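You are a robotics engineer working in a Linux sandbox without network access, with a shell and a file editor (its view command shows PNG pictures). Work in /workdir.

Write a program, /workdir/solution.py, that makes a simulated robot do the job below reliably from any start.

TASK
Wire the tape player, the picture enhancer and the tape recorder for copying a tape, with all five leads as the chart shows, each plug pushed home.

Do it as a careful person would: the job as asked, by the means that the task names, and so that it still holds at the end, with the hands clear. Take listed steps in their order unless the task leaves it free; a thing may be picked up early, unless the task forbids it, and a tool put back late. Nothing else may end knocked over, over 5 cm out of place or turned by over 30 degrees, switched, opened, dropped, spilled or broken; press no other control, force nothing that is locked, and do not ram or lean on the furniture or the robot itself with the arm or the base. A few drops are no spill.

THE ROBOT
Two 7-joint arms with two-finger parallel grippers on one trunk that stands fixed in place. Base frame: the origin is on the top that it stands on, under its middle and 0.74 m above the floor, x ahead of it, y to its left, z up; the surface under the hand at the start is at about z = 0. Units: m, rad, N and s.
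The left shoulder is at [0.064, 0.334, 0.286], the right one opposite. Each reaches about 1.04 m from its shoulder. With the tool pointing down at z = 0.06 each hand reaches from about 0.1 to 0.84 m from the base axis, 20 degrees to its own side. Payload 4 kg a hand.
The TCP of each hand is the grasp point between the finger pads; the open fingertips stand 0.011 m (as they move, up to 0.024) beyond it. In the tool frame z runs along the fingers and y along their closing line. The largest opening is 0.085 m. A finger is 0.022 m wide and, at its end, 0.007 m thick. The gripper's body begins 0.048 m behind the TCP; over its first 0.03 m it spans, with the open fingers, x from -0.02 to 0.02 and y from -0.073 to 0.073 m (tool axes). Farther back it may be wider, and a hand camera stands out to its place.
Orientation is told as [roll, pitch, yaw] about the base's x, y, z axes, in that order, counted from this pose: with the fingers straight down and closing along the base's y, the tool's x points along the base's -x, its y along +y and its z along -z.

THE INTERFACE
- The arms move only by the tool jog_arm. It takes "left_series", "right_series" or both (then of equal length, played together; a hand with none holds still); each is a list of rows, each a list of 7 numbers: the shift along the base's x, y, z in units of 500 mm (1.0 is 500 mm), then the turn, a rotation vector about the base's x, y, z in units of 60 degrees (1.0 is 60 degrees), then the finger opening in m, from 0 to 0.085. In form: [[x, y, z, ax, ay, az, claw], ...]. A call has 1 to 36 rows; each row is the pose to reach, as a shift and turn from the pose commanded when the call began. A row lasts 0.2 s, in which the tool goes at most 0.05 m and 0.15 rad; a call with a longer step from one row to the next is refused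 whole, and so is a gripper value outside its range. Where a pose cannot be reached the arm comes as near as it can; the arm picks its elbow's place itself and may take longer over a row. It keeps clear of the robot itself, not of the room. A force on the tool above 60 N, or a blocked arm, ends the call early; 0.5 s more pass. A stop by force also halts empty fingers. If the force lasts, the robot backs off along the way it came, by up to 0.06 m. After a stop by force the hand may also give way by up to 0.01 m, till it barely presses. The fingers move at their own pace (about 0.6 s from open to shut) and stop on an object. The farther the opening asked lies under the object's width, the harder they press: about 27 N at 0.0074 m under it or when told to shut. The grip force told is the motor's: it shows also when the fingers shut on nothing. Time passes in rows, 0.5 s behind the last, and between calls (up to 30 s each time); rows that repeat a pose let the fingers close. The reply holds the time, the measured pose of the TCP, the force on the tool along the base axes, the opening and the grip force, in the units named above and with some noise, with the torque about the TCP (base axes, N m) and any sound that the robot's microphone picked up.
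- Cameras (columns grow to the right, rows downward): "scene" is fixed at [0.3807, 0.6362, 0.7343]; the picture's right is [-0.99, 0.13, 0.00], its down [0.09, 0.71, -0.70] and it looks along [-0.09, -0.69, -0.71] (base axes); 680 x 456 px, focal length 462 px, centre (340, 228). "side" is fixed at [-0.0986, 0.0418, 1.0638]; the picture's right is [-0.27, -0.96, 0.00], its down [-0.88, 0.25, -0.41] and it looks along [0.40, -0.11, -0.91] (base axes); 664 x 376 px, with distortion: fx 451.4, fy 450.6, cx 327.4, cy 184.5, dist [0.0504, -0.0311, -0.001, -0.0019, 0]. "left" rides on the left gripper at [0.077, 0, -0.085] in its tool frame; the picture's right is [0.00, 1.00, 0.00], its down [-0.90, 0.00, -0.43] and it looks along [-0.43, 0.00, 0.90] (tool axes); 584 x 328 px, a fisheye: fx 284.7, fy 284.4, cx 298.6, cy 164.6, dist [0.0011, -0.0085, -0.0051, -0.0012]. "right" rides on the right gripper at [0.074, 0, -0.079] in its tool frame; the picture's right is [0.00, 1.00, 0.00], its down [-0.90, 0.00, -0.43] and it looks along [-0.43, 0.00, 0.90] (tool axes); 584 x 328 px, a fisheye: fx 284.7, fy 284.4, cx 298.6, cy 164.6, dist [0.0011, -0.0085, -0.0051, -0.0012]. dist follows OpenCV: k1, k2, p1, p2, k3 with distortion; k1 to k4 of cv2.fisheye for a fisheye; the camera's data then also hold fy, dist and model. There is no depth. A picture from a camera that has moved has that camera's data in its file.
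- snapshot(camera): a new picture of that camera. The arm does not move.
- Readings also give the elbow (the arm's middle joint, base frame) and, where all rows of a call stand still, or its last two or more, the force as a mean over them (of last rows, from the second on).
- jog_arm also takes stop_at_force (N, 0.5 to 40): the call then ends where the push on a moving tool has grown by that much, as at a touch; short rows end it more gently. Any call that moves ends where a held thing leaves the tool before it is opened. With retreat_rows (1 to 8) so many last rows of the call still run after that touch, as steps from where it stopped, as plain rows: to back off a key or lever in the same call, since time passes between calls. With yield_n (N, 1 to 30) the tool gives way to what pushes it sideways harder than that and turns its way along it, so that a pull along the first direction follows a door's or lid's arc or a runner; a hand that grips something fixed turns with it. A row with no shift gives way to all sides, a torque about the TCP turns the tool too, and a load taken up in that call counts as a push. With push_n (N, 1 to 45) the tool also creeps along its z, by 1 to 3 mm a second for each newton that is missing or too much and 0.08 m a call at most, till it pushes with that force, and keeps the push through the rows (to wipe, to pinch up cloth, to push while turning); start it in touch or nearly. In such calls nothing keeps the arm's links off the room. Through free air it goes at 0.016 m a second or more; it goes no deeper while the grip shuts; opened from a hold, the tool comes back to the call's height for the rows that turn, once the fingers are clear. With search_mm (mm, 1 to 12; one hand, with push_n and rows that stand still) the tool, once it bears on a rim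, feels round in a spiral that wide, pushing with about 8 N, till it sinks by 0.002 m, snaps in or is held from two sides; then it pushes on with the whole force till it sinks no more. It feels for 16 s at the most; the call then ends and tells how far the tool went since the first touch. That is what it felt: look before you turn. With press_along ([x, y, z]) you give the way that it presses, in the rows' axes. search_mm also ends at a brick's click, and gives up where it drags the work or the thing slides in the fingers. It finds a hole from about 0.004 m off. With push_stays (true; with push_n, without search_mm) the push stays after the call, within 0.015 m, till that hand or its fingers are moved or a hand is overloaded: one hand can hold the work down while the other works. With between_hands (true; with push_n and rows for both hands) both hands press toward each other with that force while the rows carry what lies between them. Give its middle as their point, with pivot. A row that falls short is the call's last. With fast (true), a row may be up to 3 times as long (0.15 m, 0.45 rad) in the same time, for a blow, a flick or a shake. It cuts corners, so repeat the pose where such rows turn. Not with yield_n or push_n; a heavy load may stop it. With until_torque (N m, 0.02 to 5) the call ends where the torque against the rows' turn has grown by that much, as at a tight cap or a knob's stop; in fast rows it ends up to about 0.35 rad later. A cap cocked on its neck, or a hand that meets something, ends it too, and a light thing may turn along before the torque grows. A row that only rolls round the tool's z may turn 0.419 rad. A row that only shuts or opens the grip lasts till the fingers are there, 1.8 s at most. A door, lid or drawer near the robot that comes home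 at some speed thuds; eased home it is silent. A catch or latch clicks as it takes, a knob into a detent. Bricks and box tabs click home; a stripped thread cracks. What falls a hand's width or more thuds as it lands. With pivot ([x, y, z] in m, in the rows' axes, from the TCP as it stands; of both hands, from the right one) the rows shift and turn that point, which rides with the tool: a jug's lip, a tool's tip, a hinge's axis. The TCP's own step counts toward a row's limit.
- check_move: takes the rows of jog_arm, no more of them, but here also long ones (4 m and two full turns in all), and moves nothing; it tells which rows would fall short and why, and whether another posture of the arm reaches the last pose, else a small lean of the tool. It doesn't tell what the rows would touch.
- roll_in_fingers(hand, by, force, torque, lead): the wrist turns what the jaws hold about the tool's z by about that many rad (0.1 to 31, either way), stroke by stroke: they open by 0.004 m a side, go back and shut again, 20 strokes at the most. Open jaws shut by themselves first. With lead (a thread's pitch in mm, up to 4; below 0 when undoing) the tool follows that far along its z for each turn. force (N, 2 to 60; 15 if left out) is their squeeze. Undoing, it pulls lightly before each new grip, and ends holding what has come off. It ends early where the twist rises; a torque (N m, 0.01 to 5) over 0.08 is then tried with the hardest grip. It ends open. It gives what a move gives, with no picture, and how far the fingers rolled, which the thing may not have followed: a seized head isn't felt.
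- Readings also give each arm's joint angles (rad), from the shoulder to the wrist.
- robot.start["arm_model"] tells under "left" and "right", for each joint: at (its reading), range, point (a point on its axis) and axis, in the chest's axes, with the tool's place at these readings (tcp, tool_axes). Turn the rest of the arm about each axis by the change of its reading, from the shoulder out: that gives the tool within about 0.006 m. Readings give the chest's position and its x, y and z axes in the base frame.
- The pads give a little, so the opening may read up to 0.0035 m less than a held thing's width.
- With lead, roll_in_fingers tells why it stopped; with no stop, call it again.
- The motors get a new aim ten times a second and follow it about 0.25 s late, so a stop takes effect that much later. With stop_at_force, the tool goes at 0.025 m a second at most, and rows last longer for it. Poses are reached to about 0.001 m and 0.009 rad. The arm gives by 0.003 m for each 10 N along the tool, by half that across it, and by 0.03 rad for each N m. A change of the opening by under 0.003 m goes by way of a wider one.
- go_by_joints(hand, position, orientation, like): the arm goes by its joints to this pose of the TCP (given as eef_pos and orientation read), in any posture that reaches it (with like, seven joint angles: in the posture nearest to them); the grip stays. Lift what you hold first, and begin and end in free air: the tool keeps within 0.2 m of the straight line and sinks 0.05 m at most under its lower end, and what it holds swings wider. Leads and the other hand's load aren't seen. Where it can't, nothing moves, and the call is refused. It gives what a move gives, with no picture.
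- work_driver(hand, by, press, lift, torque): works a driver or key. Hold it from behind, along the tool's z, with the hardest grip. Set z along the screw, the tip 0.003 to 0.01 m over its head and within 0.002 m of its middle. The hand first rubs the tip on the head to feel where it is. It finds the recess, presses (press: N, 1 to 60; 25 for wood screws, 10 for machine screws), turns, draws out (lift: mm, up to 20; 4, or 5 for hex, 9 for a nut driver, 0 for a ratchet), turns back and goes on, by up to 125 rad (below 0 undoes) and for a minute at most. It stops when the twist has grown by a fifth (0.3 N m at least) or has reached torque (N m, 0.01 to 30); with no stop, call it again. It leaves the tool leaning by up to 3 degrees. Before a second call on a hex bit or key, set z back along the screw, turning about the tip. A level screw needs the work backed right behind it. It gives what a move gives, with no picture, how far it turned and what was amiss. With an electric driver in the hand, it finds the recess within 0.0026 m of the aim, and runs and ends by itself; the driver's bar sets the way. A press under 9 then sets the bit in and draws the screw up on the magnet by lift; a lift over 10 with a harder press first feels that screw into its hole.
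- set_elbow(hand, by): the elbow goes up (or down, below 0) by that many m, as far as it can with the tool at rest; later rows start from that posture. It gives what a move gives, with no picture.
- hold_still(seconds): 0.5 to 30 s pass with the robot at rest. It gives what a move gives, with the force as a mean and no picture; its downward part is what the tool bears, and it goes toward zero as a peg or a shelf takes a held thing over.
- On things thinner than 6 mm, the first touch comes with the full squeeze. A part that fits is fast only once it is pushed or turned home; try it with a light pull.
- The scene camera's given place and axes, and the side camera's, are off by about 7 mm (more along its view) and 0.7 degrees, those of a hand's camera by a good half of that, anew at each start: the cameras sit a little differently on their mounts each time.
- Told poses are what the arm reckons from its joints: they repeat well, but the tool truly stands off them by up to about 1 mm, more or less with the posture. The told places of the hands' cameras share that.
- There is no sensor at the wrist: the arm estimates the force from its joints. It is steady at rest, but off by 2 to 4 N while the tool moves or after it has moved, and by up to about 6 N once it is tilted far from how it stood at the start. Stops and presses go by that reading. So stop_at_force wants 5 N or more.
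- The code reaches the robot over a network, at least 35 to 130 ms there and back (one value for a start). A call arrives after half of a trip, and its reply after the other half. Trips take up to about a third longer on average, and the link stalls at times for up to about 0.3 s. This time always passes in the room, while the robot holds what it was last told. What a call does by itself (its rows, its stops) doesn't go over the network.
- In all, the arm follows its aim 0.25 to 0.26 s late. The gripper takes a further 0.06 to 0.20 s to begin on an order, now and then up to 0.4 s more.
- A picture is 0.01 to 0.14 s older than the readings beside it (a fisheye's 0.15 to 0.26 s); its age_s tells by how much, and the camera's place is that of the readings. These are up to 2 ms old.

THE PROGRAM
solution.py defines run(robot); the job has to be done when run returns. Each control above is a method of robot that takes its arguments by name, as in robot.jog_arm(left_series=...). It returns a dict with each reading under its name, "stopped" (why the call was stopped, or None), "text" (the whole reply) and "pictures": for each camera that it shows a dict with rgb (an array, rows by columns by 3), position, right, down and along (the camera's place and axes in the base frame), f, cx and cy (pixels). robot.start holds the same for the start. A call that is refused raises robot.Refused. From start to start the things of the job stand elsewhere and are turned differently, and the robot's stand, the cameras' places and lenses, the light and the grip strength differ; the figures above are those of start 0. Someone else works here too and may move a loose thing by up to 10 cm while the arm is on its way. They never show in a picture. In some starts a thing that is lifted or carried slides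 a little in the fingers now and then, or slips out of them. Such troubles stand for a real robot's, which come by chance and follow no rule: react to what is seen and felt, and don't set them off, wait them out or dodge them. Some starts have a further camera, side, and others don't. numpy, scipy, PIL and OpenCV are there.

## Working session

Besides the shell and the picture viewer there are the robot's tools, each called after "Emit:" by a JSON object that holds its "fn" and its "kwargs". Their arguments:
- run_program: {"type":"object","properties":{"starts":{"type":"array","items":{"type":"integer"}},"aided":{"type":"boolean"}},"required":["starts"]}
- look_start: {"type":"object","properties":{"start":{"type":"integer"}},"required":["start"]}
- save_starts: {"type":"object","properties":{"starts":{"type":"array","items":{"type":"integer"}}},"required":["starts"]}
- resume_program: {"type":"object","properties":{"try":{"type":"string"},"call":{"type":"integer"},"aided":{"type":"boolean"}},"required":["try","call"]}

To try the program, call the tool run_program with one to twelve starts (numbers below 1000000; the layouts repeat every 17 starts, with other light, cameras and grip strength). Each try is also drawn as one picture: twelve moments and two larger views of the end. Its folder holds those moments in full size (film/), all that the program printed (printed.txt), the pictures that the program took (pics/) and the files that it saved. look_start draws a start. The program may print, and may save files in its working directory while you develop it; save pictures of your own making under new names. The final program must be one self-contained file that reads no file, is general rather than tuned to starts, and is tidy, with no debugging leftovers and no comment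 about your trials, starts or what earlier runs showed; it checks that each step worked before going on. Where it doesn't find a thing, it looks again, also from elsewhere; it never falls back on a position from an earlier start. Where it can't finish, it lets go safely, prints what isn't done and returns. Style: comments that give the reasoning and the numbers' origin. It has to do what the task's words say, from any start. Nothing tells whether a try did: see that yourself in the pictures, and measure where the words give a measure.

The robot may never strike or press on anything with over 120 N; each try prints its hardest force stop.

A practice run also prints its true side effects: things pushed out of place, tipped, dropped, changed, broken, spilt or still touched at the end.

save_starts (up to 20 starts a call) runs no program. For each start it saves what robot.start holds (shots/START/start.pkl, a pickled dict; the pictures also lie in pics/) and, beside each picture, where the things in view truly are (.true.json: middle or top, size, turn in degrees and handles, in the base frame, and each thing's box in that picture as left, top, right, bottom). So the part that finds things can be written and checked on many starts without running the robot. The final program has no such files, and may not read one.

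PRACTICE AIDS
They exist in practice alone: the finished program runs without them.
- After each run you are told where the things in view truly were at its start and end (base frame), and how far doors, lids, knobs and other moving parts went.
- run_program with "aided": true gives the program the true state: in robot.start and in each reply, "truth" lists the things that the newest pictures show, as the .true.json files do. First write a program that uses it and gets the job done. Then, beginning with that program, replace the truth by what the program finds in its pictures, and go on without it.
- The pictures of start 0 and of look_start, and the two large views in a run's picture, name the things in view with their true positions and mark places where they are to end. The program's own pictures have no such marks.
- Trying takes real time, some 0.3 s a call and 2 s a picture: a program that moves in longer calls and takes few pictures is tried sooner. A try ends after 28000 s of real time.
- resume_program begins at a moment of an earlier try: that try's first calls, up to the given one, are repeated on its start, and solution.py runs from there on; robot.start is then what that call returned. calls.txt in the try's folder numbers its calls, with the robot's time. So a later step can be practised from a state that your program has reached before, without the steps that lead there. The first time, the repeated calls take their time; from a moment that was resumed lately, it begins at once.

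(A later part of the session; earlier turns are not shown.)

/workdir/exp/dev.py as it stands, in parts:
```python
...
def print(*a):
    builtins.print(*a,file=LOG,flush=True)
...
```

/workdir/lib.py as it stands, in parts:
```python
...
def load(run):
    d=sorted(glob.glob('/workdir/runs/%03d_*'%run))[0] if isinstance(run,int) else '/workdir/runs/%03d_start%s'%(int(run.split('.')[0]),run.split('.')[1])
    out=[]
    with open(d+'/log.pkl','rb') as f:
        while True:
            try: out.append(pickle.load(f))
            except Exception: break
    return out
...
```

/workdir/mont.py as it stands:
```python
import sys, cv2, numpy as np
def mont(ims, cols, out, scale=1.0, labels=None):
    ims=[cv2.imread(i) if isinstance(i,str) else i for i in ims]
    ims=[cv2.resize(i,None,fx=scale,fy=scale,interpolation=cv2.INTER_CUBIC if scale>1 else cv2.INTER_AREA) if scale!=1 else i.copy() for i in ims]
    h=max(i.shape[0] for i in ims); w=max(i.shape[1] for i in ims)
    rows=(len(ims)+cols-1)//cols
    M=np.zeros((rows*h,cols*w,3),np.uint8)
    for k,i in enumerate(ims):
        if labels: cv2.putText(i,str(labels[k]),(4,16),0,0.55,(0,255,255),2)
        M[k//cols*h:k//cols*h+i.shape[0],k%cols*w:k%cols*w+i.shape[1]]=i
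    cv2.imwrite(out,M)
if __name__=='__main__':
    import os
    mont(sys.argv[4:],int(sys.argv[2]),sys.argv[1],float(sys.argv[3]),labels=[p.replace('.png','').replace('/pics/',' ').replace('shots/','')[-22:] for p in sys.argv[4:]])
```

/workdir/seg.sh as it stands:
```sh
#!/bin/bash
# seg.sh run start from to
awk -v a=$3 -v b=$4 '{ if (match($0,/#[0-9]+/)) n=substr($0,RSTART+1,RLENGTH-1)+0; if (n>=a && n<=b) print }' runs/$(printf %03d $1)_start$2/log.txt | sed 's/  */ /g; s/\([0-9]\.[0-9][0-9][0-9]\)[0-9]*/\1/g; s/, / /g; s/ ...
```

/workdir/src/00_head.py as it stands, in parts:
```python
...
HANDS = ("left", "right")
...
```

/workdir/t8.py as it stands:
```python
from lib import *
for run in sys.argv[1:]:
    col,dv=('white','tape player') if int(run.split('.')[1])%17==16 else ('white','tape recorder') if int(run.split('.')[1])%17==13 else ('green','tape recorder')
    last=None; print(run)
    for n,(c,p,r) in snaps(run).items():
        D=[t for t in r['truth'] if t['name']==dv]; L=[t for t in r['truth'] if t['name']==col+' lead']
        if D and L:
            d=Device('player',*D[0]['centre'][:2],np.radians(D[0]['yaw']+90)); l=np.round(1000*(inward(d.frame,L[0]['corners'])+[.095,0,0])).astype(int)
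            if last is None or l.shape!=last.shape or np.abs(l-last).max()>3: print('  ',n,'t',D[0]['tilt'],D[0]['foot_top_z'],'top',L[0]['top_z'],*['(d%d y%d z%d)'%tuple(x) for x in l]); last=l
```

```bash
cd /workdir && for s in 0 17 16 33 50 20 30; do echo S$s; grep -E "^P |UNPIN|Error" runs/018_start$s/log.txt | sed 's/np.float64//g; s/array//g; s/  */ /g' | cut -c1-150; done; python3 t8.py 18.0 18.16 | cut -c1-120; python3 - <<'E'
from lib import *
for run in ('18.33','18.17'):
  for name,n,kw,r in load(run):
    if name=='jog_arm' and kw.get('between_hands'):
        print(run,n,len(kw['left_series']),[(prev[h+'_eef_pos'],r[h+'_eef_pos'],r[h+'_wrist_force']) for h in HANDS],[l for l in r['text'].split('\n') if not any(k in l for k in ('chest','time:','left_','right_'))])
    if name in('jog_arm','go_by_joints'): prev=r
E
```

```text
S0
P suspects [('green', 'recorder', ([ 0.3735, -0.5112, 0.0065]), (0.73)), ('green', 'recorder', ([ 0.2707, -0.1822, 0.0065]), (0.69))]
P Setback the lead is caught
 UNPIN #34 recorder [ 0.3588 -0.4735 0.0025 0.3076 -0.234 0.0025]
P Setback no clear way for the right arm
P moved
 UNPIN #50 recorder [ 0.3576 -0.4691 0.002 0.3051 -0.2298 0.002 ]
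P Setback no clear way for the right arm
P moved
 UNPIN #65 recorder [ 0.3593 -0.4676 0.002 0.3074 -0.2281 0.002 ]
P Setback the right arm did not get there (None)
P moved
P end
S17
P suspects [('green', 'recorder', ([ 0.3723, -0.5112, 0.0065]), (0.62))]
 UNPIN #14 recorder [ 0.3619 -0.4704 0.0051 0.2925 -0.2354 0.0051]
P Setback no clear way for the right arm
P moved
 UNPIN #29 recorder [ 0.3623 -0.4706 0.0034 0.2948 -0.235 0.0034]
P Setback the robot refused: it found no way there; nothing moved
P moved
 UNPIN #47 recorder [ 0.3599 -0.4705 0.0065 0.2837 -0.2377 0.0065]
P Setback the robot refused: it found no way there; nothing moved
P moved
P end
S16
P suspects [('white', 'player', ([0.4473, 0.4499, 0.0065]), (0.54)), ('white', 'player', ([0.4166, 0.0692, 0.0065]), (0.26))]
P Setback the lead is caught
 UNPIN #32 player [0.4414 0.3467 0.0053 0.3535 0.118 0.0053]
P moved ('pla', [0.523, 0.22, 0.039], -102.0, [0.0, 0.078])
 UNPIN #56 player [0.4452 0.3485 0.002 0.3679 0.116 0.002 ]
P Setback the fingers came down on something
P moved
 UNPIN #75 player [0.4458 0.3475 0.0072 0.3709 0.1142 0.0072]
P Setback the fingers came down on something
P moved
P end
S33
P suspects [('white', 'player', ([0.4482, 0.446 , 0.0065]), (0.65)), ('white', 'player', ([0.4441, 0.3937, 0.0065]), (0.25))]
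 UNPIN #14 player [0.4453 0.3449 0.0024 0.4403 0.0999 0.0024]
P moved ('pla', [0.533, 0.218, 0.038], -98.0, [0.0, 0.075])
 UNPIN #40 player [0.4464 0.3446 0.0054 0.4503 0.0997 0.0054]
P moved ('pla', [0.554, 0.235, 0.038], -108.0, [0.0, 0.075])
 UNPIN #65 player [0.4454 0.3448 0.0044 0.4446 0.0998 0.0044]
P moved ('pla', [0.586, 0.248, 0.038], -117.0, [0.0, 0.075])
P end ('pla', [0.586, 0.248, 0.038], -117.0, [0.0, 0.075])
S50
P suspects [('white', 'player', ([0.4491, 0.4485, 0.0065]), (0.61))]
 UNPIN #14 player [0.4463 0.3447 0.0048 0.4437 0.0997 0.0048]
P moved ('pla', [0.534, 0.229, 0.038], -98.0, [0.0, 0.075])
 UNPIN #37 player [0.4463 0.3457 0.0053 0.4412 0.1007 0.0053]
P Setback the fingers came down on something
P moved ('pla', [0.534, 0.229, 0.038], -98.0, [0.0, 0.075])
 UNPIN #56 player [0.4464 0.3485 0.002 0.4447 0.1035 0.002 ]
P Setback the fingers came down on something
P moved ('pla', [0.534, 0.229, 0.038], -98.0, [0.0, 0.075])
P end ('pla', [0.534, 0.229, 0.038], -98.0, [0.0, 0.075])
S20
P suspects [('green', 'recorder', ([ 0.4486, -0.5459, 0.0065]), (0.74)), ('green', 'recorder', ([ 0.3902, -0.3127, 0.0065]), (0.18)), ('blue', 'player
 UNPIN #14 player [ 0.4128 -0.0029 0.002 0.3989 -0.2475 0.002 ]
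P Setback no way to lift the player
P moved
 UNPIN #23 player [ 0.4126 -0.0018 0.002 0.3971 -0.2463 0.002 ]
P Setback no way to lift the player
P moved
 UNPIN #32 player [ 0.4134 -0.0047 0.002 0.3935 -0.2489 0.002 ]
P Setback no way to lift the player
P moved
P end
S30
P suspects [('white', 'recorder', ([ 0.425 , -0.427 , 0.0065]), (0.57))]
 UNPIN #17 recorder [ 0.4153 -0.3794 0.0052 0.3694 -0.1387 0.0052]
P Setback the robot refused: it found no way there; nothing moved
P moved
 UNPIN #31 recorder [ 0.414 -0.3793 0.0068 0.3635 -0.1396 0.0068]
P moved ('rec', [0.504, -0.258, 0.038], -86.0, [0.0, 0.075])
P end ('rec', [0.504, -0.258, 0.038], -86.0, [0.0, 0.075])
18.0
   11 t 1 [0.0, 0.077] top 0.006 (d-30 y145 z6) (d44 y-147 z6) (d44 y-147 z6) (d-30 y145 z6)
   30 t 1 [0.0, 0.077] top 0.007 (d-30 y144 z7) (d40 y-148 z7) (d40 y-148 z7) (d-30 y144 z7)
18.16
   11 t 1 [0.0, 0.077] top 0.006 (d-29 y-411 z6) (d-29 y-411 z6) (d33 y205 z6) (d33 y205 z6)
   29 t 1 [0.0, 0.077] top 0.008 (d-29 y-411 z7) (d-29 y-411 z7) (d57 y203 z8) (d57 y203 z8)
   50 t 1 [0.0, 0.078] top 0.007 (d55 y-426 z7) (d55 y-426 z7) (d-1 y191 z7) (d-1 y191 z7)
18.33 27 31 [([0.4459, 0.3654, 0.0658], [0.4909, 0.364, 0.0711], [-8.5, 27.4, 7.5]), ([0.4532, 0.0773, 0.0656], [0.4555, 0.0798, 0.0665], [-10.5, -26.7, 11.0])] ["left joints allow a turn about the tool's z of: [2.094, -5.934]", "right joints allow a turn about the tool's z of: [1.571, -5.236]"]
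18.33 50 31 [([0.4455, 0.367, 0.0655], [0.4761, 0.3294, 0.0945], [-3.9, -0.3, 4.4]), ([0.4533, 0.0775, 0.0652], [0.4572, 0.1149, 0.0773], [-1.6, -1.7, 2.4])] ["left joints allow a turn about the tool's z of: [2.269, -5.934]", "right joints allow a turn about the tool's z of: [1.396, -5.236]", 'stops so far: 1, the hardest at 65 N', 'stopped in row 30 (left hand): the force on the tool passed its limit at 65 N (the readings are from after the stop); the commanded pose is now the measured one']
18.33 78 31 [([0.446, 0.3645, 0.0648], [0.4818, 0.2899, 0.0702], [-24.8, 12.9, 16.9]), ([0.4536, 0.0771, 0.0651], [0.4554, 0.1509, 0.0676], [-5.3, -13.1, 8.7])] ["left joints allow a turn about the tool's z of: [2.269, -5.76]", "right joints allow a turn about the tool's z of: [1.396, -5.411]", 'stops so far: 1, the hardest at 65 N']
```

```bash
cd /workdir && grep -h -B2 REFUSED runs/018_start{17,30}/log.txt runs/017_start67/log.txt runs/016_*/log.txt | sed 's/array//g; s/  */ /g' | cut -c1-330; grep -c REFUSED runs/013_*/log.txt | tr '\n' ' '; ./seg.sh 18 0 65 80 | cut -c1-110
```

```text
 #33 76.8 unpin go_ left [0.3397, -0.201, 0.1383] F [-0.9, 1.3, 0.6] gap 0.024
 #34 80.3 unpin go_ right [0.2327, -0.5344, 0.994] F [2.0, -0.6, -4.2] gap 0.024
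 REFUSED go_by_joints {'hand': 'right', 'position': ([-0.195, -0.619, 1.127]), 'orientation': ([ 2.976, 0.607, -1.628]), 'like': ([-0.071, -0.776, 0.579, 0.874, 0.395, 0.238, 0.747])} [0.962, 0.717, -0.126, 1.405, -0.017, 0.838, 0.48] [-0.038, -0.485, 0.284, 0.829, 0.202, 1.054, 1.368]
--
 #50 115.5 unpin go_ left [0.1917, -0.1965, 0.6016] F [-0.5, 0.3, -1.4] gap 0.024
 #51 118.4 unpin go_ left [0.3404, -0.1998, 0.1382] F [-1.8, -1.2, 2.2] gap 0.024
 REFUSED go_by_joints {'hand': 'right', 'position': ([ 0.242, -0.603, 1.04 ]), 'orientation': ([-2.504, 0.772, 0.126]), 'like': ([-0.096, -0.525, 0.382, 1.317, 0.81 , 0.135, -1.051])} [0.956, 0.716, -0.131, 1.41, -0.014, 0.833, 0.482] [0.0, -0.195, 0.0, 0.791, 0.0, 1.861, -1.756]
--
 #19 36.7 unpin go_ left [0.5504, 0.1231, 0.4893] F [-0.9, 1.9, 0.5] gap 0.0241
 #20 39.2 unpin go_ left [0.4378, -0.1098, 0.1551] F [-1.2, 0.4, -2.7] gap 0.0241
 REFUSED go_by_joints {'hand': 'right', 'position': ([ 0.486, -0.348, 0.997]), 'orientation': ([-2.164, 0.764, 1.061]), 'like': ([ 0.188, -0.277, 0.087, 1.233, 0.684, 0.242, -1.288])} [0.728, 0.625, 0.012, 1.56, -0.398, 0.757, 1.114] [0.377, -0.204, 0.159, 0.798, 0.169, 1.864, -2.098]
--
 #16 30.6 free jog right [0.3893, 0.2918, 0.0691] F [-2.8, -2.7, 7.0] gap 0.0
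 #17 31.9 free jog right [0.3899, 0.2919, 0.0698] F [-1.1, -2.1, 2.4] gap 0.0 TOUCH r4
 REFUSED go_by_joints {'hand': 'left', 'position': ([ 0.386, -0.023, 1.009]), 'orientation': ([-3.024, 1.094, -0.673]), 'like': ([-0.016, -0.178, -0.581, 1.151, -1.21 , 0.185, 1.063])} [-0.168, -0.202, -0.063, 0.808, -0.082, 1.843, 1.182] [0.902, 0.935, -0.07, 1.801, 0.525, -0.567, -0.173]
--
 #385 728.6 follow_cable jog left [0.4642, 0.1715, 0.3332] F [0.46, 0.24, 2.34] gap 0.0245
 #387 731.2 follow_cable jog left [0.4738, 0.0708, 0.3147] F [0.9, 0.4, 2.7] gap 0.0245 left hand out of reach, approached as far as the arm can: row 9 (row 9: the arm would meet the other arm; short by 0.033 m and 0.122 rad)
 REFUSED go_by_joints {'hand': 'left', 'position': ([0.474, 0.045, 0.295]), 'orientation': ([ 0.237, -0.073, 0.511]), 'like': ([0.757, 0.63 , 0.133, 1.043, 0.084, 1.662, 1.979])} [0.691, 0.56, 0.202, 1.086, -0.047, 1.662, 2.107] [1.234, 1.117, -0.187, 0.614, 0.763, 1.785, 1.04]
--
 #251 510.9 close_views jog left [0.2576, 0.1147, 0.14] F [-1.8, 2.3, -0.1] gap 0.0241
 #252 511.6 close_views jog left [0.2575, 0.1146, 0.14] F [-1.73, 1.86, -0.32] gap 0.0241
 REFUSED go_by_joints {'hand': 'left', 'position': ([0.256, 0.055, 0.115]), 'orientation': ([ 0.727, -0.524, -0.422]), 'like': ([ 0.946, 1.017, -0.975, 1.947, 1.104, 1.745, 0.807])} [-0.826, -0.709, -1.754, 2.372, -0.325, 0.457, -0.154] [-0.304, 0.541, -0.03, 1.667, -0.468, 1.271, -0.819]
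--
 guess #150 green [ 0.2706 -0.1811 0.0065] head 106 match 0.72
 #151 269.1 close_views go_ right [0.4422, -0.5262, 0.2994] F [-2.7, 3.0, -2.5] gap 0.0245
 REFUSED go_by_joints {'hand': 'right', 'position': ([ 0.272, -0.216, 0.165]), 'orientation': ([ 0.102, -0.058, 0. ]), 'like': ([-0.938, 0.224, -1.486, 2.382, -2.869, -0.654, -0.741])} [1.271, 0.867, 0.049, 1.52, 0.354, -0.216, -0.349] [-1.374, 0.288, -1.082, 1.744, -2.866, -1.018, -1.035]
runs/013_start19/log.txt:0 runs/013_start21/log.txt:0 runs/013_start22/log.txt:0 runs/013_start23/log.txt:0 runs/013_start24/log.txt:0 runs/013_start25/log.txt:0 runs/013_start26/log.txt:0 runs/013_start27/log.txt:0 runs/013_start28/log.txt:0 runs/013_start29/log.txt:0 runs/013_start31/log.txt:0 runs/013_start32/log.txt:0  PLUG #65 [ 0.368 -0.513 0.006] head -74 tilt 0 match 0.88 err [-0.5 -1.3 -0.5] yaw -156.0 tilt 89
 UNPIN #65 recorder [ 0.359 -0.467 0.002 0.307 -0.228 0.002 ]
 #66 unpin right [0.350 -0.328 0.719] F [0.1 -0.4 1.4] gap 0.023
 #67 unpin go_ left [0.362 -0.036 0.625] F [1.9 -1.7 0.5] gap 0.024
 #68 unpin go_ left [0.339 -0.199 0.138] F [0.8 0.6 1.1] gap 0.024
 #69 unpin go_ right [0.257 -0.417 1.053] F [4.0 -1.2 0.1] gap 0.023
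 #70 unpin go_ right [-0.143 -0.37 1.22] F [5.6 -1.8 -0.7] gap 0.023
P Setback the right arm did not get there (None)
P moved
P end
 #77 left [0.197 -0.164 0.685] F [0.3 -0.8 -0.2] gap 0.024
 #78 left [0.351 0.328 0.720] F [-0.1 -3.8 -0.6] gap 0.024
 #79 right [0.243 -0.441 1.059] F [2.9 -3.0 2.5] gap 0.023
 #80 right [0.350 -0.328 0.720] F [0.9 -2.3 3.2] gap 0.023
```

```bash
cd /workdir && wc -l src/*.py && cat src/00_head.py src/10_geom.py src/20_arm.py
```

```text
    48 src/00_head.py
    95 src/10_geom.py
   126 src/20_arm.py
    86 src/30_view.py
   210 src/40_sockets.py
   234 src/50_leads.py
   401 src/60_body.py
   347 src/70_plan.py
    50 src/75_heave.py
   439 src/80_job.py
  2036 total
"""Wires the tape player, the picture enhancer and the tape recorder as the chart shows."""
import functools
import itertools
import re
from dataclasses import dataclass, replace

import cv2
import numpy as np
from scipy import ndimage
from scipy.spatial import cKDTree
from scipy.spatial.transform import Rotation

HANDS = ("left", "right")
OTHER = {"left": "right", "right": "left"}
EX, EY, EZ = np.eye(3)
FINGERS_DOWN = np.diag([-1.0, 1.0, -1.0])  # the tool's axes at orientation [0, 0, 0]

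# The chart, line by line: the lead's colour and the two sockets that it joins.
CHART = {
    "yellow": (("player", "VIDEO OUT"), ("enhancer", "IN")),
    "green": (("enhancer", "OUT"), ("recorder", "VIDEO IN")),
    "white": (("player", "SOUND 1"), ("recorder", "SOUND 1")),
    "red": (("player", "SOUND 2"), ("recorder", "SOUND 2")),
    "blue": (("player", "PAUSE"), ("recorder", "PAUSE")),
}
LEAD_OF = {socket: colour for colour, pair in CHART.items() for socket in pair}
PARTNER = {a: b for pair in CHART.values() for a, b in (pair, pair[::-1])}

# The devices as measured (m): depth, width and height; and for each labelled socket the colour
# of its ring and how far it lies to the left of the middle. All sockets are holes in the top.
DEVICES = {
    "player": ((0.19, 0.25, 0.075), {"PAUSE": ("blue", 0.075), "SOUND 1": ("white", 0.025),
                                     "SOUND 2": ("red", -0.025), "VIDEO OUT": ("yellow", -0.075)}),
    "recorder": ((0.19, 0.25, 0.075), {"VIDEO IN": ("yellow", 0.075), "SOUND 1": ("white", 0.025),
                                       "SOUND 2": ("red", -0.025), "PAUSE": ("blue", -0.075)}),
    "enhancer": ((0.12, 0.14, 0.060), {"IN": ("yellow", 0.03), "OUT": ("yellow", -0.03)}),
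}
SOCKET_INSET = 0.040   # from a device's front to its row of sockets
RING_RADIUS = 0.011

# The leads as measured (m). A plug is a pin, a barrel, whose face comes to sit on the device,
# and a tapering sleeve from which the cable leaves.
CABLE_LENGTH = {"yellow": 0.30, "green": 0.30, "white": 0.62, "red": 0.62, "blue": 0.76}
PIN_LENGTH = {"yellow": 0.010, "green": 0.010, "white": 0.010, "red": 0.010, "blue": 0.014}
CABLE_RADIUS = 0.002
BARREL_RADIUS = 0.0065
BARREL_LENGTH = 0.026
PLUG_LENGTH = 0.038    # barrel and sleeve


# ---------------------------------------------------------------------------------------------
# Geometry
# ---------------------------------------------------------------------------------------------

def norm(v):
    return np.linalg.norm(v, axis=-1)


def unit(v):
    v = np.asarray(v, float)
    return v / np.maximum(norm(v), 1e-12)[..., None]


def turn(rotvec):
    return Rotation.from_rotvec(rotvec).as_matrix()


def rotvec(matrix):
    return Rotation.from_matrix(matrix).as_rotvec()


def level(angle):
    """The level direction at this angle from the base's x."""
    return np.stack([np.cos(angle), np.sin(angle), np.zeros_like(angle)], -1)


def heading(v):
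    return np.arctan2(v[1], v[0])


def wrap(angle):
    return (angle + np.pi) % (2 * np.pi) - np.pi


def ramp(value, zero, one):
    """0 at `zero`, 1 at `one`, linear in between and flat outside."""
    return np.clip((value - zero) / (one - zero), 0, 1)


def pose(position, axes):
    result = np.eye(4)
    result[:3, :3], result[:3, 3] = axes, position
    return result


def aligned(position, along, up):
    """The pose with its x along one direction and its z as near as can be to the other."""
    across = unit(np.cross(up, along))
    return pose(position, np.c_[along, across, np.cross(along, across)])


def shifted(frame, shift):
    return pose(frame[:3, 3] + shift, frame[:3, :3])


def outward(frame, points):
    """Points given in a frame, in the frame's parent."""
    return np.asarray(points) @ frame[:3, :3].T + frame[:3, 3]


def carried(frames, points):
    """The same for many frames at once."""
    frames = np.asarray(frames)
    return frames[..., None, :3, 3] + points @ np.swapaxes(frames[..., :3, :3], -1, -2)


def inward(frame, points):
    """Points given in a frame's parent, in the frame."""
    return (np.asarray(points) - frame[:3, 3]) @ frame[:3, :3]


def steps_through(poses, step=0.048, angle=0.14):
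    """Poses from the first (left out) through all others, in steps that a row allows."""
    result = []
    for a, b in zip(poses, poses[1:]):
        shift, swing = b[:3, 3] - a[:3, 3], rotvec(b[:3, :3] @ a[:3, :3].T)
        count = int(max(1, np.ceil(norm(shift) / step), np.ceil(norm(swing) / angle)))
        shares = np.arange(1, count + 1)[:, None] / count
        result += map(pose, a[:3, 3] + shares * shift, turn(shares * swing) @ a[:3, :3])
    return result


def box_distance(points, half):
    """Signed distance from a box that is centred on the origin."""
    x, y, z = (np.abs(points[..., i]) - half[i] for i in range(3))
    outside = np.sqrt(np.maximum(x, 0) ** 2 + np.maximum(y, 0) ** 2 + np.maximum(z, 0) ** 2)
    return outside + np.minimum(np.maximum(np.maximum(x, y), z), 0)


def segment_distance(points, a, b):
    a, b = np.asarray(a, float), np.asarray(b, float)
    share = np.clip((points - a) @ (b - a) / max((b - a) @ (b - a), 1e-12), 0, 1)
    return norm(points - a - share[..., None] * (b - a))


# ---------------------------------------------------------------------------------------------
# The robot's shape and kinematics
# ---------------------------------------------------------------------------------------------

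PAD_END = 0.0238       # how far the nearly shut fingertips stand beyond the TCP
PAD_HALF = 0.011       # half a finger's width
WRIST = (0, 0, -0.30)  # the wrist joint, in tool axes


@functools.cache
def hand_balls(gap):
    """The nearly shut hand as balls (x, y, z, radius) in tool axes, after its outline."""
    balls = []
    for sx, sy in itertools.product((-1, 1), (-1, 1)):
        balls += [(sx * x, sy * y, z, r) for x, y, z, r in (
            (0.0080, gap / 2 + 0.0035, 0.0205, 0.0037),        # fingertip
            (0.0060, gap / 2 + 0.0060, 0.0110, 0.0065),        # finger
            (0.0060, gap / 2 + 0.0060, -0.0020, 0.0068),
            (0.0080, gap / 2 + 0.0080, -0.0200, 0.0100),       # its two hinges
            (0.0050, gap / 2 + 0.0230, -0.0250, 0.0100),
            (0.0080, gap / 2 + 0.0060, -0.0400, 0.0120),       # inner link
            (0.0030, gap / 4 + 0.0350, -0.0470, 0.0130),       # outer link
            (0.0030, gap / 6 + 0.0490, -0.0680, 0.0140))]      # knuckle
    for sy in (-1, 1):
        balls += [(0.0, sy * (gap / 2 + 0.0035), 0.0203, 0.0037),   # middle of the fingertip
                  (0.0, sy * 0.022, -0.072, 0.024),            # palm
                  (-0.042, sy * 0.010, -0.094, 0.016),         # box on the back of the hand
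                  (-0.042, sy * 0.010, -0.110, 0.016),
                  (0.063, sy * 0.030, -0.153, 0.022)]          # housing on the wrist
    balls += [(0.063, 0.0, -0.153, 0.022), (0.080, 0.0, -0.097, 0.026)]   # ... and the camera
    balls += [(0.0, 0.0, z, 0.041) for z in (-0.115, -0.15, -0.185, -0.22)]
    return np.array(balls)


# The same, coarsely, for keeping well away from things.
HAND_HULL = np.array([(0, 0, -0.21, 0.043), (0, 0, -0.16, 0.043), (-0.008, 0, -0.11, 0.05),
                      (0.058, 0.022, -0.153, 0.03), (0.058, -0.022, -0.153, 0.03),
                      (0.08, 0, -0.097, 0.027), (0, 0.04, -0.06, 0.035), (0, -0.04, -0.06, 0.035),
                      (0, 0, -0.005, 0.03)])


class Arm:
    """One arm's kinematics, for many postures at a time."""

    # The links as balls: (joints before it, between which joints, share of the way, radius).
    LINKS = ([(1, 0, 1, s, 0.052) for s in (-0.9, -0.45, 0.0, 0.45)] + [(1, 0, 1, 1.0, 0.072)]
             + [(2, 1, 3, s, 0.058) for s in (0.2, 0.35, 0.5, 0.65, 0.8)] + [(3, 1, 3, 1.0, 0.072)]
             + [(4, 3, 5, s, 0.052) for s in (0.25, 0.45, 0.65, 0.82)] + [(5, 3, 5, 1.0, 0.058)]
             + [(6, 5, 6, 0.3, 0.045)])
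    COLUMN = 5   # so many of these balls make up the column that carries the shoulder

    def __init__(self, model, chest):
        self.at = np.array(model["at"])
        self.low, self.high = np.array(model["range"]).T
        self.points = outward(chest, model["point"])
        self.axes = unit(np.array(model["axis"]) @ chest[:3, :3].T)
        self.tool = chest @ pose(model["tcp"], turn(rotvec(np.array(model["tool_axes"]).T)))
        self.skew = np.array([np.cross(np.eye(3), a) for a in self.axes])
        self.radii = np.array([link[4] for link in self.LINKS])

    def forward(self, q):
        """For postures q (n x 7): a point on each joint's axis, the axes and the tool's pose."""
        n = len(q)
        axes, origin = np.tile(np.eye(3), (n, 1, 1)), np.zeros((n, 3))
        points, directions = np.empty((n, 7, 3)), np.empty((n, 7, 3))
        for i in range(7):
            points[:, i], directions[:, i] = axes @ self.points[i] + origin, axes @ self.axes[i]
            angle, k = (q[:, i] - self.at[i])[:, None, None], self.skew[i]
            axes = axes @ (np.eye(3) + np.sin(angle) * k + (1 - np.cos(angle)) * (k @ k))
            origin = points[:, i] - axes @ self.points[i]
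        tool = np.tile(np.eye(4), (n, 1, 1))
        tool[:, :3, :3], tool[:, :3, 3] = axes @ self.tool[:3, :3], axes @ self.tool[:3, 3] + origin
        return points, directions, tool

    def follow(self, q, goal, rounds):
        """Goes toward the goal poses with the least joint motion, as the real arm does.
        Gives the postures and what is left to go."""
        goal = np.broadcast_to(goal, (len(q), 4, 4))
        for done in range(rounds + 1):
            points, directions, tool = self.forward(q)
            swing = 0.5 * np.cross(tool[:, :3, :3], goal[:, :3, :3], axis=1).sum(2)
            error = np.concatenate([goal[:, :3, 3] - tool[:, :3, 3], 0.3 * swing], 1)
            if done == rounds:
                return q, np.abs(tool - goal).max((1, 2))
            jac = np.concatenate([np.cross(directions, tool[:, None, :3, 3] - points),
                                  0.3 * directions], 2)
            gram = jac.transpose(0, 2, 1) @ jac + 1e-5 * np.eye(6)
            step = (jac @ np.linalg.solve(gram, error[..., None]))[..., 0]
            q = q + step / np.maximum(1, np.abs(step).max(1, keepdims=True) / 0.5)

    def slack(self, q):
        """How far the joint that is nearest to its end is from it."""
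        return np.minimum(q - self.low, self.high - q).min(-1)

    def wrist(self, tools):
        return tools[..., :3, 3] - tools[..., :3, 2] * norm(self.tool[:3, 3] - self.points[5])

    def span(self, tools):
        """From the shoulder to the wrist; the elbow's range allows 0.28 to 0.73 m."""
        return norm(self.wrist(np.asarray(tools)) - self.points[1])

    def postures(self, goals):
        """Postures with the elbow up that reach the goals: (index of the goal, posture)."""
        seeds = []
        for goal in goals:
            facing = heading(self.wrist(goal) - self.points[0]) * np.sign(self.axes[0][2])
            seeds += [(facing + swivel, 0.5 + 0.2 * abs(swivel), 1.3 * swivel, 1.7, roll, bend, 0)
                      for swivel in (-1.3, -0.8, -0.4, 0, 0.4, 0.8, 1.3)
                      for roll, bend in ((0, 1.0), (0, -0.8), (1.5, 1.0), (-1.5, 1.0))]
        index = np.repeat(np.arange(len(goals)), len(seeds) // len(goals))
        q, goals = np.array(seeds), np.array(goals)[index]
        _, directions, tool = self.forward(q)
        q[:, 6] = np.arctan2((np.cross(tool[:, :3, 1], goals[:, :3, 1]) * directions[:, 6]).sum(1),
                             (tool[:, :3, 1] * goals[:, :3, 1]).sum(1))
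        q, left = self.follow(q, goals, 14)
        q = wrap(q)
        good = (left < 1e-3) & (self.slack(q) > 0)
        index, q = index[good], q[good]
        _, distinct = np.unique(np.c_[index, np.round(q / 0.5)], axis=0, return_index=True)
        return index[distinct], q[distinct]

    def link_centres(self, points):
        return np.stack([points[:, a] + s * (points[:, b] - points[:, a])
                         for _, a, b, s, _ in self.LINKS], 1)
```

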